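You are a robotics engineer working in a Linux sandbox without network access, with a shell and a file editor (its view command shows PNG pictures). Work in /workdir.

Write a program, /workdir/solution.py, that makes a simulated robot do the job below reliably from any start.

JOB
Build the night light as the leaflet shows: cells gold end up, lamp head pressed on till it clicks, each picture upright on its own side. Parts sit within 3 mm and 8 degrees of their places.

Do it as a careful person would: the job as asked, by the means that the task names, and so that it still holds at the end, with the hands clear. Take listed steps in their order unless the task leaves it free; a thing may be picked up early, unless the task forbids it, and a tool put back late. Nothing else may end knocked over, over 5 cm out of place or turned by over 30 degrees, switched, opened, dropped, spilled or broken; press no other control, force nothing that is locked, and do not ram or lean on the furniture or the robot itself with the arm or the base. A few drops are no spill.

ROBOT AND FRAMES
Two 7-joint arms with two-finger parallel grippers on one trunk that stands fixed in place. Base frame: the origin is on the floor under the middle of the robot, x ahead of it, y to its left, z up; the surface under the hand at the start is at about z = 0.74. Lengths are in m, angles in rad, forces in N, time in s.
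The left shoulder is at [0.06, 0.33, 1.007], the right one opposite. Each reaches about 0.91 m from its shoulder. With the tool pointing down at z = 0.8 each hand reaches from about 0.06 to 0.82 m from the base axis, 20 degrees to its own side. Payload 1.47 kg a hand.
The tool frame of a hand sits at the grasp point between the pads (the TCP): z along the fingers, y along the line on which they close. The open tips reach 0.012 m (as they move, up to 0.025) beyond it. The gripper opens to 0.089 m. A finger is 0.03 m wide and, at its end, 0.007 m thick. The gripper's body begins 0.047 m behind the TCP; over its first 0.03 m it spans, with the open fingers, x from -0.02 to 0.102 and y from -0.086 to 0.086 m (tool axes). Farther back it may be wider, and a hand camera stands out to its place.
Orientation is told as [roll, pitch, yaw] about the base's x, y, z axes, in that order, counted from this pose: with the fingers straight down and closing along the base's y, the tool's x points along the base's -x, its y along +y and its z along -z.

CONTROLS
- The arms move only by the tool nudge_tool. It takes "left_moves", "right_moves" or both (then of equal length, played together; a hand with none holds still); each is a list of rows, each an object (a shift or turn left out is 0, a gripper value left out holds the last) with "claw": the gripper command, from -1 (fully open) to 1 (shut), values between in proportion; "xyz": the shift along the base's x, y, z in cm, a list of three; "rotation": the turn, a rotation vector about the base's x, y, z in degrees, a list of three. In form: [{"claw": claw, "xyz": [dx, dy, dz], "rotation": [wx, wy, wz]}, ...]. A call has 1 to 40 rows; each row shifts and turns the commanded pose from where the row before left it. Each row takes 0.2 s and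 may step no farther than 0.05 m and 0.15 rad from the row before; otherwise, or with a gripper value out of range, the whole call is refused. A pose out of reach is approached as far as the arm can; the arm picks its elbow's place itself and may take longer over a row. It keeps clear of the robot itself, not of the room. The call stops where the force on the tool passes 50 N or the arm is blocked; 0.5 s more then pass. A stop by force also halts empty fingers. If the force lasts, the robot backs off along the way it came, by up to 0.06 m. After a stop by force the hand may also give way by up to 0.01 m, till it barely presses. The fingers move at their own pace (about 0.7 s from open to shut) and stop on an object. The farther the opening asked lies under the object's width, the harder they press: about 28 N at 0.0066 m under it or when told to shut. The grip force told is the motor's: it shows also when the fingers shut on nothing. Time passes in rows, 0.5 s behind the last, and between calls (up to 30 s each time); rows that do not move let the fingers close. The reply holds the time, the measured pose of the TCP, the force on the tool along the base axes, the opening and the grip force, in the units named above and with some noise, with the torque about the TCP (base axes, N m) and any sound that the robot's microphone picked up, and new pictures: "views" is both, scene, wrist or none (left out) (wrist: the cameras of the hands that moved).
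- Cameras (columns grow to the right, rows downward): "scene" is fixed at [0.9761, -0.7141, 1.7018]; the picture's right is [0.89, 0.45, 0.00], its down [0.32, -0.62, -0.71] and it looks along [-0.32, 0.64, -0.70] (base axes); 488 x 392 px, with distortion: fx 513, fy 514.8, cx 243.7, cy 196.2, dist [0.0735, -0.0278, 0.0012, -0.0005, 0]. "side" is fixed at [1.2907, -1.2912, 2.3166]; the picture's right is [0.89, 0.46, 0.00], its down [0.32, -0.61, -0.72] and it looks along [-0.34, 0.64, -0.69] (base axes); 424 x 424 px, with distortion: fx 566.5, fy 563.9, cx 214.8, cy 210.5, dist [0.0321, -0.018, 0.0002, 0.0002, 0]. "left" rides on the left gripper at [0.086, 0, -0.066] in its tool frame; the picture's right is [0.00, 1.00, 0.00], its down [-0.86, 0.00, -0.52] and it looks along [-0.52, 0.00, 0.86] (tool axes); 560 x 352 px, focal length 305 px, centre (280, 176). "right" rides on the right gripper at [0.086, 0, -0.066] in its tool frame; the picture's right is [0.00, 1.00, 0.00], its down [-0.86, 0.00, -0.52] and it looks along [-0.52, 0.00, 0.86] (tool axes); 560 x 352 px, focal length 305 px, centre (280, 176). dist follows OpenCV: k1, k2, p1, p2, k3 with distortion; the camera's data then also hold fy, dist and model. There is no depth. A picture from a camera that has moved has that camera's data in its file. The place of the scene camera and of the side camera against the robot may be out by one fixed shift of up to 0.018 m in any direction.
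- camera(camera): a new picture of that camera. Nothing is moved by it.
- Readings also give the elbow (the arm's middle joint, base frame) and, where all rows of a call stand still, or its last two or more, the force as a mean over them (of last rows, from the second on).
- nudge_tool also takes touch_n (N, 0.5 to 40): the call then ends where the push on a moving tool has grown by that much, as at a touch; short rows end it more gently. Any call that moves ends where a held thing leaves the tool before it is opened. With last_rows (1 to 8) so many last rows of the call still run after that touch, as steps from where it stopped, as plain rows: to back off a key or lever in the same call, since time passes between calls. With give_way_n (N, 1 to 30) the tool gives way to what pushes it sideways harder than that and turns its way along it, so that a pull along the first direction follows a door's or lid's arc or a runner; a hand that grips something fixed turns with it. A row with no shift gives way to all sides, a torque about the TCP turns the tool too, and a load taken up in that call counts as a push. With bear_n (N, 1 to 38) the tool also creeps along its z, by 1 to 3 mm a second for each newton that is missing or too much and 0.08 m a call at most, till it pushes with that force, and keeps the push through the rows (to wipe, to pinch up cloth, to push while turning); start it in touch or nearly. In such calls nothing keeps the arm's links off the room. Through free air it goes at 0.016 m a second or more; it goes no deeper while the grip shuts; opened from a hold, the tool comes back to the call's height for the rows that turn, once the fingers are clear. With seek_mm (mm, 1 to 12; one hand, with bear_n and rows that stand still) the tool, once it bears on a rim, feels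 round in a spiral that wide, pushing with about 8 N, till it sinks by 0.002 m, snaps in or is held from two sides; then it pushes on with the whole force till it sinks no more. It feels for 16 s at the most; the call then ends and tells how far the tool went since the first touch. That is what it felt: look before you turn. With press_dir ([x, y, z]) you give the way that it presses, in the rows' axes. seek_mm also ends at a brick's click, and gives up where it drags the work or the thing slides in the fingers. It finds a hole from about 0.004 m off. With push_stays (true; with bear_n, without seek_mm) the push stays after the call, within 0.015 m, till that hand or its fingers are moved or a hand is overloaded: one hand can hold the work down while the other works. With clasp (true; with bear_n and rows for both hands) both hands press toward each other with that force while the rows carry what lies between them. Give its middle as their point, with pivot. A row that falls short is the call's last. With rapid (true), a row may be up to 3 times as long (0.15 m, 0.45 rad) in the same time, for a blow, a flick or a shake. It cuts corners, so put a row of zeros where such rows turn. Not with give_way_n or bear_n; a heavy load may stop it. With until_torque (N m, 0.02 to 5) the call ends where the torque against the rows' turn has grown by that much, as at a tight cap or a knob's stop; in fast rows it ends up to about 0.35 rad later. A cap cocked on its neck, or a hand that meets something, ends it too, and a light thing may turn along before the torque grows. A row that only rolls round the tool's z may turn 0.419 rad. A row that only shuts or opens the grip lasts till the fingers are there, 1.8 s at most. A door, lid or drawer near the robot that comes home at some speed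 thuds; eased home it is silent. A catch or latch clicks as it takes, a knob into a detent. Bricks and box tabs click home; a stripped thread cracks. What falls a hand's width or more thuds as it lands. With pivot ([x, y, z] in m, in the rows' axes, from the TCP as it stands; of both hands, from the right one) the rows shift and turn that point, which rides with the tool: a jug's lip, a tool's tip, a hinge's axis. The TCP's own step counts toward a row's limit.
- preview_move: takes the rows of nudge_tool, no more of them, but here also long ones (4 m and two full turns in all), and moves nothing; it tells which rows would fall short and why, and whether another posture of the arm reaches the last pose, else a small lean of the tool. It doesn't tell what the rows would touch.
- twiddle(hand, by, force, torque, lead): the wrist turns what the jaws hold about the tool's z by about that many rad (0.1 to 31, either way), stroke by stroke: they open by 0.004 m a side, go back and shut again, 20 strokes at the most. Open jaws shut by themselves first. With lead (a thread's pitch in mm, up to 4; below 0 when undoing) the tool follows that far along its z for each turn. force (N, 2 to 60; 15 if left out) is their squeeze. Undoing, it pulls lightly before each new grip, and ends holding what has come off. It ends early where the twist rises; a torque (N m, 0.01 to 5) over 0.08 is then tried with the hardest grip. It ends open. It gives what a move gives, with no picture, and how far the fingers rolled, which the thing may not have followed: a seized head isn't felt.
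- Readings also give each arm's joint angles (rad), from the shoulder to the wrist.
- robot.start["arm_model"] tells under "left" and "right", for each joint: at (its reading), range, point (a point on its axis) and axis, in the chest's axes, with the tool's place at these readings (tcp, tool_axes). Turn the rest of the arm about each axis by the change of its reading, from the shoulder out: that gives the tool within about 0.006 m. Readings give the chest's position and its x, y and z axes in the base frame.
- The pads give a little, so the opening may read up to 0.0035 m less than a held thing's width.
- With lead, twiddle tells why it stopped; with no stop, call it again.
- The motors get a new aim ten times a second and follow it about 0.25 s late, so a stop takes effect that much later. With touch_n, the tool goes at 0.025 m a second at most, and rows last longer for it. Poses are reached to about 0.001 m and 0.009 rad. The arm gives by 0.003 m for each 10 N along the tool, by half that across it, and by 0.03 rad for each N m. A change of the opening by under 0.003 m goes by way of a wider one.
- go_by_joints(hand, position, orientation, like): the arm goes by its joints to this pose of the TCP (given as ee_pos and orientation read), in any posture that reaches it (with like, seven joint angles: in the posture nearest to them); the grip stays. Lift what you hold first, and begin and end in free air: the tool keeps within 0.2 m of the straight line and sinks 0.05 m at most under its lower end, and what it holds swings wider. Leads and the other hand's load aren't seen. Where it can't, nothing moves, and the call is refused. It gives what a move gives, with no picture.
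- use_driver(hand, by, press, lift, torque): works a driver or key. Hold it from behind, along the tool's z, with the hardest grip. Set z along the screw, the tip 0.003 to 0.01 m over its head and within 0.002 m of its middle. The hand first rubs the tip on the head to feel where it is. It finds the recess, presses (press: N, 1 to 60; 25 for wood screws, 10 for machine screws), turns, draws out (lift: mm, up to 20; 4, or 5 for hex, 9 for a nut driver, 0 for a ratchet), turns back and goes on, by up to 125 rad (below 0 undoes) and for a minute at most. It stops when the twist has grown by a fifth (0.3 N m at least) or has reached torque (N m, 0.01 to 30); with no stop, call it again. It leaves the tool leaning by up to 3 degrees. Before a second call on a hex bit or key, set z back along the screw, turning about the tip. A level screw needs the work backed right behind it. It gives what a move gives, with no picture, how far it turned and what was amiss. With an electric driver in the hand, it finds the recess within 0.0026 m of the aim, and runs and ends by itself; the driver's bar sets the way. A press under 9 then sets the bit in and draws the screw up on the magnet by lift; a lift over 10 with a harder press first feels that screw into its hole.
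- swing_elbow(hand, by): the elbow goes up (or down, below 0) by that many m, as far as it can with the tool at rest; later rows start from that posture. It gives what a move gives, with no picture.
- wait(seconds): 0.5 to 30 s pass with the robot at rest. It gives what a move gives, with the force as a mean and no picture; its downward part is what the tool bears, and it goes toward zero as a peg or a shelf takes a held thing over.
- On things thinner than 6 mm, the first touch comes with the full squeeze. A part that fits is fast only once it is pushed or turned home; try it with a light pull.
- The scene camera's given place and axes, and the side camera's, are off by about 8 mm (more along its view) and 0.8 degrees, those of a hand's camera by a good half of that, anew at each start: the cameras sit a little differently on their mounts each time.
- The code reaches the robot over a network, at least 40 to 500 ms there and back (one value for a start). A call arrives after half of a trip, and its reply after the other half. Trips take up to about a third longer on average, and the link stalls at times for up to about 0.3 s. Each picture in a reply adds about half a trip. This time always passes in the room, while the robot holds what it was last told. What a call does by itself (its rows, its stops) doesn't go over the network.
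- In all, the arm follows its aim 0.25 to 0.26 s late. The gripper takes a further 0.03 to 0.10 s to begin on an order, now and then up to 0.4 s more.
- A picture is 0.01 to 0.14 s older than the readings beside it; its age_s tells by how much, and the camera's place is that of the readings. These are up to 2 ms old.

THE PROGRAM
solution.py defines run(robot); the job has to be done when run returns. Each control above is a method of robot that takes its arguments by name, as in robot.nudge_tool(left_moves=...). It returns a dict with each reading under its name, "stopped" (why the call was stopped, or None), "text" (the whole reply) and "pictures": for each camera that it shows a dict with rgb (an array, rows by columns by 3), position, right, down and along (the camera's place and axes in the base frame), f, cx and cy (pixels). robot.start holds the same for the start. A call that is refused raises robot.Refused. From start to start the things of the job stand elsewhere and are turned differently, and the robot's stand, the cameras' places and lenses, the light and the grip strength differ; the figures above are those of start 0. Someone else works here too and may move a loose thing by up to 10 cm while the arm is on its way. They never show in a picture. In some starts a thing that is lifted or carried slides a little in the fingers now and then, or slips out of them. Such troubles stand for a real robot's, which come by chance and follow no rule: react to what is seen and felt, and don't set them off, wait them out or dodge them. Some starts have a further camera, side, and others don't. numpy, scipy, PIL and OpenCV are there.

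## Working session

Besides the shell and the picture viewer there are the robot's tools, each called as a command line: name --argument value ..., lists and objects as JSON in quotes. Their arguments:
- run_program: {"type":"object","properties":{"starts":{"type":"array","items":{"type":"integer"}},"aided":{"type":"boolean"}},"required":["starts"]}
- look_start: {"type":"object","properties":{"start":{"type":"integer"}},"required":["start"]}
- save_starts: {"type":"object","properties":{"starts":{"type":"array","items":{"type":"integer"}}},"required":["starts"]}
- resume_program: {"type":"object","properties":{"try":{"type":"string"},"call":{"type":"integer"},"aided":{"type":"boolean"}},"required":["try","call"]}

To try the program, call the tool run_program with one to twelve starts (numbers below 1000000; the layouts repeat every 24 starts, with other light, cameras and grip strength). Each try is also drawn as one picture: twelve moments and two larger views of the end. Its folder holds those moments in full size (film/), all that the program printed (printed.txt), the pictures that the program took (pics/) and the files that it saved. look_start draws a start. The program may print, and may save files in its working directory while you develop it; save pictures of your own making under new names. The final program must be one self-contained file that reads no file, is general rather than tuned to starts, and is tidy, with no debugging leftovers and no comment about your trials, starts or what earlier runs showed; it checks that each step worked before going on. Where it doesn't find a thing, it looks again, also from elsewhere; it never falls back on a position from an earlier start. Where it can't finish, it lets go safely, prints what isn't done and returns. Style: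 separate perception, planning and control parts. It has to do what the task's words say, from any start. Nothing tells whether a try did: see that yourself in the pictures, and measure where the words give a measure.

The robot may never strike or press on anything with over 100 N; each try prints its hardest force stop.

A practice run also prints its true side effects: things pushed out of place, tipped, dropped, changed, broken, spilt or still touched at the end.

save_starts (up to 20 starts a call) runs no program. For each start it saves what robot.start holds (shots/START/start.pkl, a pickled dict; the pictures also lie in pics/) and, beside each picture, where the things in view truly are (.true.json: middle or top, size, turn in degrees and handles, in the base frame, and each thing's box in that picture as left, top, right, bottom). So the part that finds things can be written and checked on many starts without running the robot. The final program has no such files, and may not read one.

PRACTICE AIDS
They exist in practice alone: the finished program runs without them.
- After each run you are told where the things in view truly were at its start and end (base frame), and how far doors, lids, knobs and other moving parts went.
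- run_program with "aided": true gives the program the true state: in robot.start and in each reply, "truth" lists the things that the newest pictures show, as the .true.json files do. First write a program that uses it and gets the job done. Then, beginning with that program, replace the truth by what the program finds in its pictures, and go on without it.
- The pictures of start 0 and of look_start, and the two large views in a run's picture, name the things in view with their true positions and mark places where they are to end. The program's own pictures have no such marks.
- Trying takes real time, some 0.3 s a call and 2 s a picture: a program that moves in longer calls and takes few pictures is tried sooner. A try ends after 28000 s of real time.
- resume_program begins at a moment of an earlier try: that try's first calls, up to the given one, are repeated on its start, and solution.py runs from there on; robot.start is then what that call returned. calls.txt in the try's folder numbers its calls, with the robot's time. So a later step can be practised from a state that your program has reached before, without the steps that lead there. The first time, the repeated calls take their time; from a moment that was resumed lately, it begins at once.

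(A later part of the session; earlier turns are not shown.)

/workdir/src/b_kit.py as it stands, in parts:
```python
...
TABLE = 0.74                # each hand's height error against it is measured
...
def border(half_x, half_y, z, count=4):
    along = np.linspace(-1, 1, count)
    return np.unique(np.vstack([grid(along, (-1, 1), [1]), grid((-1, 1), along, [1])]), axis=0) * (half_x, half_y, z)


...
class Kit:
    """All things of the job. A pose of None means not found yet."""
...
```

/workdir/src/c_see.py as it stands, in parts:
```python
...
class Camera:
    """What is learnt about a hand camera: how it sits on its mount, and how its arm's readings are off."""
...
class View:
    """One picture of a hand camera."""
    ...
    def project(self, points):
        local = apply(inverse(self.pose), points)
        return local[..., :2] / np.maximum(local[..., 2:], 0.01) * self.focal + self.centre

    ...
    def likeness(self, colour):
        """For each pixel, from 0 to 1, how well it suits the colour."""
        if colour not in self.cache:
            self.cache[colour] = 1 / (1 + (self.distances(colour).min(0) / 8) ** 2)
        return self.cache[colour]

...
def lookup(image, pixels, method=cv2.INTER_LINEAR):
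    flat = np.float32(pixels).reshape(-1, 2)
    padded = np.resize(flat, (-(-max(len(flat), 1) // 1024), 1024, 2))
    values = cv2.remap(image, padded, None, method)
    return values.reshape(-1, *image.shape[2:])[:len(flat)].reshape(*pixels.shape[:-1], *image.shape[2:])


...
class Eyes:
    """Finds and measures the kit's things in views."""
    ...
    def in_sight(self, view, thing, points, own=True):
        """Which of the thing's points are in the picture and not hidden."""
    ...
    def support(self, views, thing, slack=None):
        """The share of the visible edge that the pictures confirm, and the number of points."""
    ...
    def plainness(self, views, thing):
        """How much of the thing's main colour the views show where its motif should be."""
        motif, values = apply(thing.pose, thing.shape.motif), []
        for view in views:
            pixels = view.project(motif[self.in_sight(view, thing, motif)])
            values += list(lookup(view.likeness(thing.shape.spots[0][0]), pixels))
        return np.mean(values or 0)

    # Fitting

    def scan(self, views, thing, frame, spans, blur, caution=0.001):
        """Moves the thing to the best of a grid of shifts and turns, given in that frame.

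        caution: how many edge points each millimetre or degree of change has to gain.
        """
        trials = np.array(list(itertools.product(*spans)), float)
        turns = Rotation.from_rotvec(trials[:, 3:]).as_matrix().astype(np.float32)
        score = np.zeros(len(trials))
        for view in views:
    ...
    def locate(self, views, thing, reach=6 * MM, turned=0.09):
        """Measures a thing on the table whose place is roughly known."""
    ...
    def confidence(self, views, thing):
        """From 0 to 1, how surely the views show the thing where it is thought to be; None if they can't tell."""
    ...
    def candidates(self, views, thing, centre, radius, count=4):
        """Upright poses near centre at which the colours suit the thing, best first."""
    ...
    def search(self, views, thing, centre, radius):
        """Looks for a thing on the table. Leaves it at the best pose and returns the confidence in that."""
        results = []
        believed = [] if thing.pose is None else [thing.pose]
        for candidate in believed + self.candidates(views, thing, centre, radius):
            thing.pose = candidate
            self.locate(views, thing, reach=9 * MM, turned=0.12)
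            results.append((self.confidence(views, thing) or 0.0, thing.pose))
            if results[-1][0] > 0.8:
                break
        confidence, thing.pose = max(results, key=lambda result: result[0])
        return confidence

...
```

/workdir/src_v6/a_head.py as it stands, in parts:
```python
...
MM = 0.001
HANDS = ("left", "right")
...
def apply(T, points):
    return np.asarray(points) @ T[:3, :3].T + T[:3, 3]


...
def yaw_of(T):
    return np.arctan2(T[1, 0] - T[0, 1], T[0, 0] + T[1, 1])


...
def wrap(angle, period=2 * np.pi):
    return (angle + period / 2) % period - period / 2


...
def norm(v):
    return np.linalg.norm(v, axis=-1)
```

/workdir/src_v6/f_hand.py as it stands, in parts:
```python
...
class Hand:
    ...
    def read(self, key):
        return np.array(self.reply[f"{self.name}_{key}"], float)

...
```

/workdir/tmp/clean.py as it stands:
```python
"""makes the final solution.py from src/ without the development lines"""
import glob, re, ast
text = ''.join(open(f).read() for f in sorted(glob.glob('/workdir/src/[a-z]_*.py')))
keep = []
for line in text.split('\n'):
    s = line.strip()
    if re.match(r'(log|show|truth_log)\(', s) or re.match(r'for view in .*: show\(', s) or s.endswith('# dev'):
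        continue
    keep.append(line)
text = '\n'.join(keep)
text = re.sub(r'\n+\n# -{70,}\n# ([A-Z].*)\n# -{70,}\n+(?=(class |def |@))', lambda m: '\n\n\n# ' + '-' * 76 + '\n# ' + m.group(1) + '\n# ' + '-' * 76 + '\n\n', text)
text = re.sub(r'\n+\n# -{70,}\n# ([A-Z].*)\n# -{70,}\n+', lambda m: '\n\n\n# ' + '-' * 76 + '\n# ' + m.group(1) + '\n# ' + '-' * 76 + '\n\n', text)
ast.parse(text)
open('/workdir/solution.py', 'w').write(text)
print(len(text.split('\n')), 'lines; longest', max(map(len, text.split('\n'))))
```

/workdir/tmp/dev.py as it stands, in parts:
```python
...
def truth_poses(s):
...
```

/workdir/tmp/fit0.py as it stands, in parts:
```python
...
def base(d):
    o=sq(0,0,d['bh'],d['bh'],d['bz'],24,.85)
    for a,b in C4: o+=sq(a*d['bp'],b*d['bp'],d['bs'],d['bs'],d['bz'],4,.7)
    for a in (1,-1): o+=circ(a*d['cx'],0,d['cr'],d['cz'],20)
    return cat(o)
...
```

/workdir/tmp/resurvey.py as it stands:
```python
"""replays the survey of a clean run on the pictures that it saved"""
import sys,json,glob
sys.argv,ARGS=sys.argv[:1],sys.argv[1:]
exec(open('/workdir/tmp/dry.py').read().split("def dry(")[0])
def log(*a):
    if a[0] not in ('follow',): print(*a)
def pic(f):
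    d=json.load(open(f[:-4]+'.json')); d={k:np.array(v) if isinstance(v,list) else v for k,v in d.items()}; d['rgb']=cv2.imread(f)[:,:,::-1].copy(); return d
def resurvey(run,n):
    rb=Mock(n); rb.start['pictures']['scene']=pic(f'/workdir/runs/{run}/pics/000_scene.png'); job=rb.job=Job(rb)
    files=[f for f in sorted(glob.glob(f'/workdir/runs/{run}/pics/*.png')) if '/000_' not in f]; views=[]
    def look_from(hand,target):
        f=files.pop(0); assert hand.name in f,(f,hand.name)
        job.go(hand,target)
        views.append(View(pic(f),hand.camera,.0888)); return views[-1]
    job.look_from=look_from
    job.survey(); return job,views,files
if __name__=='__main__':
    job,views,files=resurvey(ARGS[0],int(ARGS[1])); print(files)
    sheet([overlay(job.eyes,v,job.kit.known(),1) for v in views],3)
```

View /workdir/tmp/m.png

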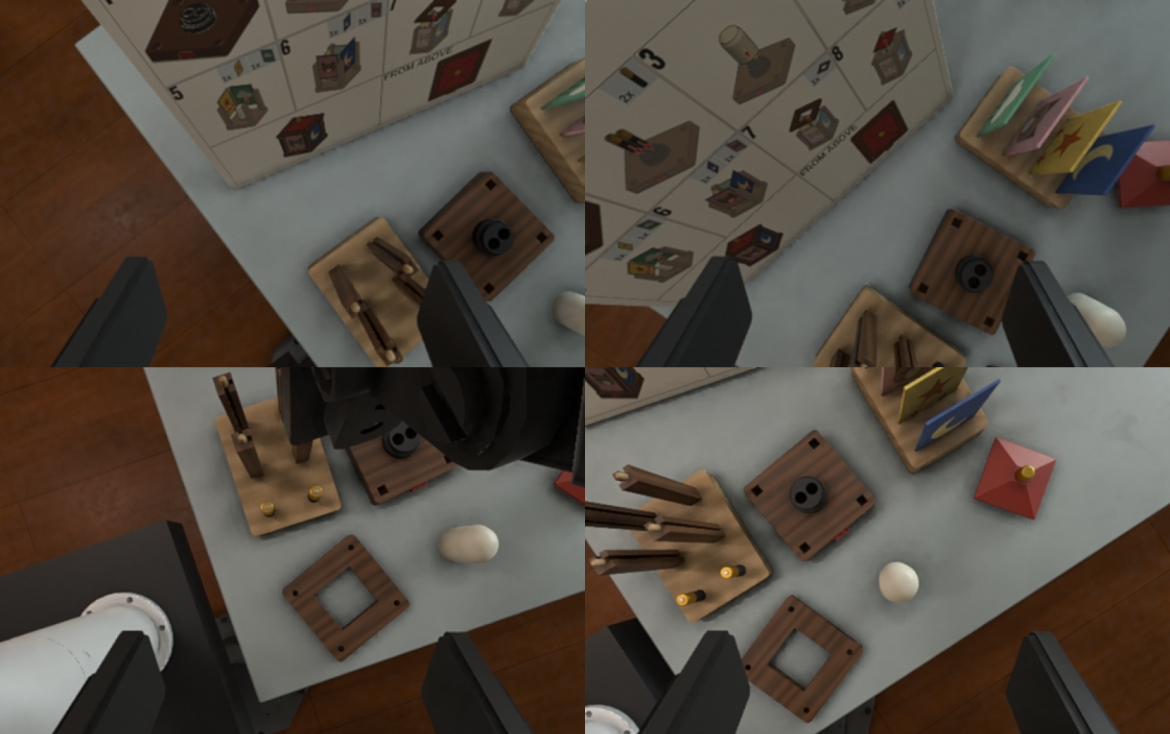

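```bash
cd /workdir; cat > tmp/t41.py <<'EOF'
"""base against frame in the first four survey views"""
import sys
A=sys.argv[1:]
exec(open('/workdir/tmp/resurvey.py').read().split("if __name__")[0])
def log(*a): pass
for run in A:
    n=int(run.split('start')[1]); T=truth_poses(n%24)
    cams={h:Camera() for h in HANDS}
    files=[f for f in sorted(glob.glob(f'/workdir/runs/{run}/pics/*.png')) if '/000_' not in f][:4]
    views=[View(pic(f),cams['left' if 'left' in f[-10:] else 'right'],.0888) for f in files]
    out=[]
    for name in ('base','frame'):
        for at in (name,'frame' if name=='base' else 'base'):
            kit=Kit(); E=Eyes(kit); t=getattr(kit,name); t.pose=T[at]; E.locate(views,t,reach=9*MM,turned=.12)
            per=[]
            for c,P in t.shape.spots:
                P=apply(t.pose,P); v=np.concatenate([lookup(w.likeness(c),w.project(P[E.in_sight(w,t,P,own=False)])) for w in views]); per.append('%.2f'%v.mean())
            out.append('%s@%s %.2f e%.2f %s'%(name[0],at[0],E.confidence(views,t) or 0,E.support(views,t)[0],'/'.join(per)))
    print(n,' | '.join(out),flush=True)
EOF
ls runs | grep -E "^02[045]" | xargs -P2 -n17 python3 tmp/t41.py | sort
```

```text
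149 b@b 0.81 e0.76 0.90/0.81/0.97 | b@f 0.62 e0.51 0.76/0.74/0.83 | f@f 0.78 e0.72 0.84/0.93 | f@b 0.74 e0.57 0.96/0.46
150 b@b 0.94 e0.93 0.98/0.87/0.98 | b@f 0.77 e0.67 0.96/0.72/0.99 | f@f 0.96 e0.97 0.96/0.97 | f@b 0.79 e0.64 0.98/0.44
151 b@b 0.84 e0.75 0.95/0.91/0.94 | b@f 0.70 e0.61 0.87/0.61/0.99 | f@f 0.91 e0.87 0.95/0.97 | f@b 0.80 e0.68 0.94/0.44
152 b@b 0.95 e0.95 0.98/0.91/0.99 | b@f 0.74 e0.66 0.87/0.73/0.76 | f@f 0.98 e1.00 0.97/0.93 | f@b 0.82 e0.68 0.98/0.46
153 b@b 0.91 e0.88 0.98/0.85/0.95 | b@f 0.81 e0.73 0.97/0.72/0.98 | f@f 0.92 e0.87 0.98/0.98 | f@b 0.77 e0.61 0.97/0.42
154 b@b 0.84 e0.75 0.96/0.89/0.90 | b@f 0.69 e0.58 0.87/0.76/0.75 | f@f 0.89 e0.83 0.96/0.82 | f@b 0.78 e0.64 0.97/0.45
155 b@b 0.83 e0.78 0.89/0.89/0.86 | b@f 0.75 e0.64 0.92/0.72/0.77 | f@f 0.82 e0.81 0.82/0.73 | f@b 0.64 e0.49 0.85/0.44
156 b@b 0.83 e0.75 0.92/0.92/0.94 | b@f 0.68 e0.59 0.86/0.61/0.97 | f@f 0.82 e0.75 0.89/0.96 | f@b 0.73 e0.61 0.88/0.52
157 b@b 0.83 e0.80 0.88/0.82/0.96 | b@f 0.75 e0.64 0.97/0.67/0.99 | f@f 0.98 e0.98 0.99/1.00 | f@b 0.77 e0.64 0.93/0.44
158 b@b 0.85 e0.78 0.96/0.87/0.98 | b@f 0.70 e0.62 0.83/0.70/0.99 | f@f 0.93 e0.92 0.95/0.99 | f@b 0.78 e0.64 0.96/0.45
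159 b@b 0.87 e0.82 0.93/0.85/0.85 | b@f 0.72 e0.65 0.82/0.74/0.99 | f@f 0.85 e0.80 0.90/0.96 | f@b 0.74 e0.59 0.94/0.36
160 b@b 0.85 e0.79 0.93/0.87/0.97 | b@f 0.71 e0.63 0.87/0.62/1.00 | f@f 0.89 e0.84 0.94/0.95 | f@b 0.76 e0.61 0.94/0.46
169 b@b 0.81 e0.74 0.89/0.91/0.85 | b@f 0.60 e0.51 0.73/0.60/0.78 | f@f 0.75 e0.68 0.81/0.74 | f@b 0.78 e0.65 0.93/0.48
170 b@b 0.85 e0.76 0.97/0.90/0.94 | b@f 0.77 e0.66 0.97/0.71/0.85 | f@f 0.91 e0.86 0.96/0.96 | f@b 0.73 e0.56 0.96/0.42
171 b@b 0.87 e0.81 0.96/0.91/0.93 | b@f 0.70 e0.60 0.84/0.74/0.90 | f@f 0.89 e0.84 0.93/0.97 | f@b 0.74 e0.57 0.95/0.39
172 b@b 0.91 e0.88 0.97/0.88/0.98 | b@f 0.70 e0.58 0.90/0.74/0.98 | f@f 0.95 e0.94 0.97/0.97 | f@b 0.78 e0.63 0.98/0.44
173 b@b 0.83 e0.74 0.96/0.86/0.94 | b@f 0.74 e0.65 0.86/0.79/0.97 | f@f 0.88 e0.84 0.92/0.94 | f@b 0.81 e0.68 0.97/0.46
174 b@b 0.89 e0.85 0.93/0.92/0.97 | b@f 0.70 e0.59 0.86/0.75/0.99 | f@f 0.81 e0.74 0.88/0.92 | f@b 0.81 e0.67 0.97/0.46
175 b@b 0.84 e0.78 0.91/0.93/0.87 | b@f 0.78 e0.71 0.93/0.68/1.00 | f@f 0.86 e0.79 0.93/0.98 | f@b 0.71 e0.58 0.86/0.42
176 b@b 0.91 e0.89 0.96/0.85/0.99 | b@f 0.82 e0.75 0.97/0.69/0.79 | f@f 0.90 e0.84 0.97/0.94 | f@b 0.78 e0.63 0.96/0.45
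177 b@b 0.96 e0.99 0.96/0.88/0.93 | b@f 0.76 e0.65 0.94/0.74/0.96 | f@f 0.96 e0.97 0.96/0.95 | f@b 0.74 e0.57 0.96/0.41
178 b@b 0.86 e0.80 0.97/0.86/0.89 | b@f 0.76 e0.67 0.90/0.76/0.84 | f@f 0.84 e0.81 0.86/0.77 | f@b 0.73 e0.58 0.92/0.42
179 b@b 0.94 e0.99 0.89/0.90/0.91 | b@f 0.75 e0.64 0.98/0.71/0.63 | f@f 0.97 e0.96 0.98/0.87 | f@b 0.75 e0.63 0.89/0.46
180 b@b 0.80 e0.74 0.87/0.85/0.89 | b@f 0.65 e0.54 0.85/0.60/0.98 | f@f 0.82 e0.77 0.87/0.95 | f@b 0.76 e0.61 0.95/0.49
181 b@b 0.72 e0.62 0.81/0.86/0.79 | b@f 0.80 e0.71 0.99/0.69/0.99 | f@f 0.98 e0.97 0.99/1.00 | f@b 0.62 e0.51 0.76/0.37
182 b@b 0.91 e0.89 0.95/0.88/0.94 | b@f 0.79 e0.72 0.92/0.70/0.95 | f@f 0.96 e0.97 0.94/0.98 | f@b 0.73 e0.56 0.94/0.40
183 b@b 0.96 e1.00 0.96/0.86/0.92 | b@f 0.73 e0.62 0.92/0.72/0.99 | f@f 0.97 e0.98 0.96/0.99 | f@b 0.77 e0.62 0.96/0.42
184 b@b 0.79 e0.68 0.94/0.90/0.93 | b@f 0.72 e0.61 0.89/0.72/0.99 | f@f 0.84 e0.73 0.97/0.95 | f@b 0.69 e0.54 0.90/0.44
185 b@b 0.86 e0.77 0.97/0.94/0.90 | b@f 0.81 e0.74 0.95/0.70/0.98 | f@f 0.87 e0.82 0.92/0.95 | f@b 0.72 e0.57 0.92/0.45
186 b@b 0.82 e0.71 0.95/0.92/0.96 | b@f 0.68 e0.58 0.84/0.73/0.92 | f@f 0.92 e0.88 0.97/0.97 | f@b 0.79 e0.64 0.98/0.45
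187 b@b 0.89 e0.85 0.96/0.88/0.99 | b@f 0.72 e0.66 0.81/0.71/0.79 | f@f 0.87 e0.82 0.92/0.89 | f@b 0.81 e0.68 0.96/0.51
188 b@b 0.88 e0.82 0.97/0.87/0.95 | b@f 0.80 e0.73 0.94/0.70/1.00 | f@f 0.92 e0.88 0.96/0.98 | f@b 0.73 e0.56 0.94/0.43
189 b@b 0.69 e0.62 0.78/0.73/0.91 | b@f 0.58 e0.49 0.74/0.57/0.91 | f@f 0.73 e0.66 0.80/0.86 | f@b 0.72 e0.57 0.90/0.41
190 b@b 0.83 e0.75 0.94/0.90/0.99 | b@f 0.68 e0.56 0.86/0.75/0.86 | f@f 0.94 e0.92 0.97/0.92 | f@b 0.80 e0.66 0.96/0.48
```

```bash
cd /workdir; python3 - <<'EOF'
def sub(p,a,b):
    s=open(p).read(); assert s.count(a)==1,(p,a); open(p,'w').write(s.replace(a,b))
sub('src/c_see.py','''            results.append((self.confidence(views, thing) or 0.0, thing.pose))
            if results[-1][0] > 0.8:''','''            mistaken = thing is self.kit.base and self.openness(views, thing) > 0.3
            results.append((0.0 if mistaken else self.confidence(views, thing) or 0.0, thing.pose))
            if results[-1][0] > 0.8:''')
sub('src/c_see.py','''    # Fitting

''','''    def openness(self, views, thing):
        """How much of the table shows through the thing's middle, which tells the top frame from the base."""
        middle, values = apply(thing.pose, border(12, 12, 5, 3) * MM), []
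        for view in views:
            pixels = view.project(middle[self.in_sight(view, thing, middle, own=False)])
            values += list(lookup(view.likeness("table"), pixels))
        return np.mean(values or 0)

    # Fitting

''')
EOF
cat > tmp/t42.py <<'EOF'
"""all candidates of all things in the first four survey views: true or not, and confidence"""
import sys
A=sys.argv[1:]
exec(open('/workdir/tmp/resurvey.py').read().split("if __name__")[0])
def log(*a): pass
for run in A:
    n=int(run.split('start')[1]); T=truth_poses(n%24)
    cams={h:Camera() for h in HANDS}
    files=[f for f in sorted(glob.glob(f'/workdir/runs/{run}/pics/*.png')) if '/000_' not in f][:4]
    views=[View(pic(f),cams['left' if 'left' in f[-10:] else 'right'],.0888) for f in files]
    sc=pic(f'/workdir/runs/{run}/pics/000_scene.png'); middle=sc["position"]+sc["along"]*(TABLE+0.04-sc["position"][2])/sc["along"][2]
    kit=Kit(); E=Eyes(kit); out=[]
    for name in ('base','tray','rack','frame','roof','lamp'):
        t=getattr(kit,name); res=[]
        for c in E.candidates(views,t,middle,.45):
            t.pose=c; E.locate(views,t,reach=9*MM,turned=.12)
            ok=name in T and norm((t.pose-T[name])[:2,3])<.02 and (not t.shape.period or abs(wrap(yaw_of(t.pose)-yaw_of(T[name]),t.shape.period))<.1)
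            res.append((ok,E.confidence(views,t) or 0,E.openness(views,t) if name=='base' else 0,t.pose))
        good=[r for r in res if r[0]]; bad=[r for r in res if not r[0] and r[2]<.3]
        out.append('%s %s %.2f/%.2f'%(name[:2],''.join('T' if r[0] else 'w' if r[2]>.3 else '-' for r in res),max([r[1] for r in good]+[0]),max([r[1] for r in bad]+[0]))+(' o%.2f/%.2f'%(max([r[2] for r in good]+[0]),max(r[2] for r in res)) if name=='base' else ''))
        t.pose=max(good or res,key=lambda r:r[1])[3]
    print(n,' '.join(out),flush=True)
EOF
ls runs | grep -E "^02[045]" | xargs -P2 -n17 python3 tmp/t42.py | sort
```

```text
149 ba T--w 0.77/0.65 o0.05/0.87 tr TT-- 0.77/0.61 ra T--- 0.69/0.62 fr T--- 0.78/0.74 ro T-T- 0.95/0.78 la TTTT 0.81/0.00
150 ba T-w- 0.95/0.70 o0.05/0.99 tr T-T- 0.88/0.64 ra TT-T 0.76/0.51 fr T--T 0.96/0.80 ro T--- 0.95/0.85 la TT-T 0.88/0.61
151 ba T--w 0.82/0.76 o0.08/0.99 tr TT-- 0.77/0.51 ra T-T- 0.74/0.57 fr T--T 0.91/0.76 ro T--- 0.85/0.80 la TTTT 0.87/0.00
152 ba T--- 0.95/0.80 o0.06/0.06 tr T-T- 0.85/0.53 ra TT-- 0.95/0.70 fr T--- 0.98/0.80 ro T-T- 0.97/0.88 la TTT- 0.95/0.57
153 ba Tw-- 0.91/0.69 o0.05/0.99 tr T-T- 0.85/0.73 ra T-TT 0.89/0.63 fr TT-- 0.96/0.72 ro T-TT 0.97/0.63 la TTT- 0.90/0.60
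154 ba T--- 0.84/0.71 o0.06/0.06 tr TT-- 0.80/0.49 ra T-TT 0.78/0.55 fr TT-- 0.89/0.67 ro T-T- 0.91/0.85 la TTTT 0.87/0.00
155 ba T--- 0.79/0.63 o0.03/0.05 tr T--- 0.78/0.46 ra TT-T 0.81/0.62 fr T-T- 0.82/0.67 ro T--T 0.88/0.75 la TTTT 0.80/0.00
156 ba T--w 0.81/0.69 o0.05/0.99 tr T--- 0.79/0.51 ra T-TT 0.81/0.61 fr T--T 0.82/0.75 ro T--T 0.89/0.76 la TTTT 0.80/0.00
157 ba T-w- 0.83/0.70 o0.04/1.00 tr T--- 0.82/0.58 ra TTT- 0.80/0.61 fr TT-T 0.98/0.69 ro T-T- 0.89/0.72 la TTTT 0.80/0.00
158 ba T--- 0.85/0.68 o0.06/0.06 tr TT-- 0.81/0.48 ra TT-T 0.76/0.57 fr T--- 0.93/0.79 ro T-TT 0.95/0.59 la TTTT 0.87/0.00
159 ba T-w- 0.83/0.67 o0.04/0.98 tr T--- 0.78/0.59 ra T--T 0.73/0.61 fr T--T 0.86/0.79 ro T-T- 0.93/0.79 la TTTT 0.79/0.00
160 ba T--- 0.83/0.75 o0.05/0.06 tr TT-- 0.79/0.57 ra TT-T 0.85/0.63 fr T--T 0.89/0.73 ro T--T 0.96/0.77 la TTTT 0.83/0.00
169 ba T--- 0.81/0.73 o0.05/0.05 tr TT-- 0.78/0.54 ra TT-- 0.72/0.57 fr T--- 0.74/0.72 ro T--- 0.83/0.77 la TTTT 0.84/0.00
170 ba T--w 0.85/0.72 o0.05/0.99 tr TT-- 0.85/0.66 ra T-T- 0.87/0.69 fr TT-- 0.91/0.69 ro T--- 0.95/0.83 la TTTT 0.86/0.00
171 ba T--w 0.87/0.71 o0.03/0.98 tr T--- 0.80/0.57 ra T-TT 0.84/0.58 fr T--- 0.89/0.75 ro T--- 0.95/0.84 la TTTT 0.92/0.00
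172 ba T-Tw 0.88/0.63 o0.07/0.98 tr T-T- 0.85/0.67 ra TT-T 0.78/0.66 fr T--- 0.95/0.74 ro T--T 0.89/0.79 la TTTT 0.84/0.00
173 ba T--w 0.80/0.77 o0.05/0.95 tr TT-- 0.80/0.67 ra T-T- 0.74/0.58 fr T--- 0.88/0.76 ro T-TT 0.97/0.60 la TTTT 0.86/0.00
174 ba T--w 0.89/0.67 o0.05/0.99 tr TT-- 0.78/0.52 ra TT-- 0.79/0.67 fr T--T 0.81/0.72 ro T--- 0.91/0.83 la TT-T 0.85/0.60
175 ba T-w- 0.84/0.67 o0.05/1.00 tr T-T- 0.81/0.59 ra T-T- 0.91/0.79 fr T--T 0.87/0.77 ro T--T 0.98/0.89 la TTTT 0.90/0.00
176 ba T--T 0.92/0.78 o0.05/0.05 tr T--- 0.78/0.63 ra T-T- 0.91/0.73 fr T--- 0.90/0.75 ro TT-- 0.98/0.89 la TTTT 0.92/0.00
177 ba T-w- 0.96/0.68 o0.05/0.99 tr TT-- 0.86/0.63 ra T-TT 0.94/0.72 fr T--- 0.96/0.76 ro T-TT 0.97/0.63 la TTT- 0.90/0.47
178 ba T--- 0.86/0.74 o0.04/0.05 tr T--- 0.83/0.61 ra T-TT 0.80/0.54 fr TT-- 0.84/0.68 ro T--- 0.95/0.80 la TTTT 0.85/0.00
179 ba T--- 0.89/0.67 o0.03/0.03 tr T--- 0.84/0.59 ra T--T 0.93/0.71 fr T-T- 0.97/0.69 ro T--- 0.97/0.90 la TTTT 0.94/0.00
180 ba T--w 0.79/0.67 o0.05/0.97 tr T-T- 0.83/0.54 ra T-T- 0.78/0.59 fr T--T 0.82/0.74 ro T-TT 0.70/0.63 la TTTT 0.74/0.00
181 ba Tww- 0.71/0.60 o0.05/1.00 tr T--- 0.77/0.60 ra TTT- 0.78/0.59 fr T--T 0.98/0.86 ro T--- 0.86/0.79 la TTTT 0.81/0.00
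182 ba T--- 0.91/0.77 o0.03/0.05 tr TT-- 0.84/0.60 ra T-TT 0.88/0.67 fr T--- 0.95/0.79 ro T-T- 0.97/0.78 la TTTT 0.91/0.00
183 ba T--w 0.90/0.68 o0.05/0.99 tr T--T 0.80/0.59 ra T--T 0.94/0.72 fr T--T 0.97/0.78 ro T-T- 0.97/0.77 la TTTT 0.96/0.00
184 ba T-w- 0.80/0.76 o0.05/0.96 tr T--- 0.78/0.56 ra T-T- 0.76/0.64 fr T--T 0.85/0.72 ro T--T 0.95/0.81 la TTT- 0.82/0.49
185 ba T-w- 0.87/0.75 o0.06/0.98 tr T--- 0.83/0.59 ra T--T 0.82/0.66 fr T--T 0.87/0.77 ro T-TT 0.87/0.64 la TTTT 0.81/0.00
186 ba T-w- 0.78/0.70 o0.05/0.99 tr TT-- 0.75/0.50 ra TT-- 0.72/0.59 fr T--- 0.92/0.85 ro T--- 0.88/0.83 la TTTT 0.83/0.00
187 ba T--w 0.86/0.71 o0.06/0.99 tr TT-- 0.79/0.58 ra T--- 0.69/0.61 fr T--- 0.87/0.82 ro T--- 0.80/0.76 la TT-T 0.84/0.57
188 ba T--w 0.86/0.73 o0.04/0.99 tr T-T- 0.83/0.56 ra T--T 0.85/0.68 fr TT-- 0.92/0.70 ro T--T 0.94/0.90 la TTTT 0.91/0.00
189 ba T-w- 0.69/0.62 o0.07/0.78 tr TT-- 0.72/0.55 ra T-TT 0.77/0.63 fr T-T- 0.74/0.71 ro T--- 0.97/0.89 la TTTT 0.96/0.00
190 ba T--- 0.81/0.63 o0.04/0.04 tr T--- 0.82/0.56 ra TT-T 0.84/0.66 fr T--- 0.94/0.79 ro T-TT 0.96/0.62 la TTTT 0.86/0.00
```

```bash
cd /workdir && python3 tmp/clean.py; python3 tmp/unused.py; wc -l solution.py; ls runs | tail -20
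```

```text
2390 lines; longest 120
long lines 0
2389 solution.py
024_start171
024_start172
024_start173
024_start174
024_start175
024_start176
024_start177
024_start178
024_start179
024_start180
025_start181
025_start182
025_start183
025_start184
025_start185
025_start186
025_start187
025_start188
025_start189
025_start190
```

```bash
cd /workdir && cp solution.py tmp/clean_v8.py && cp -r src src_v8
```

```text
(no output)
```

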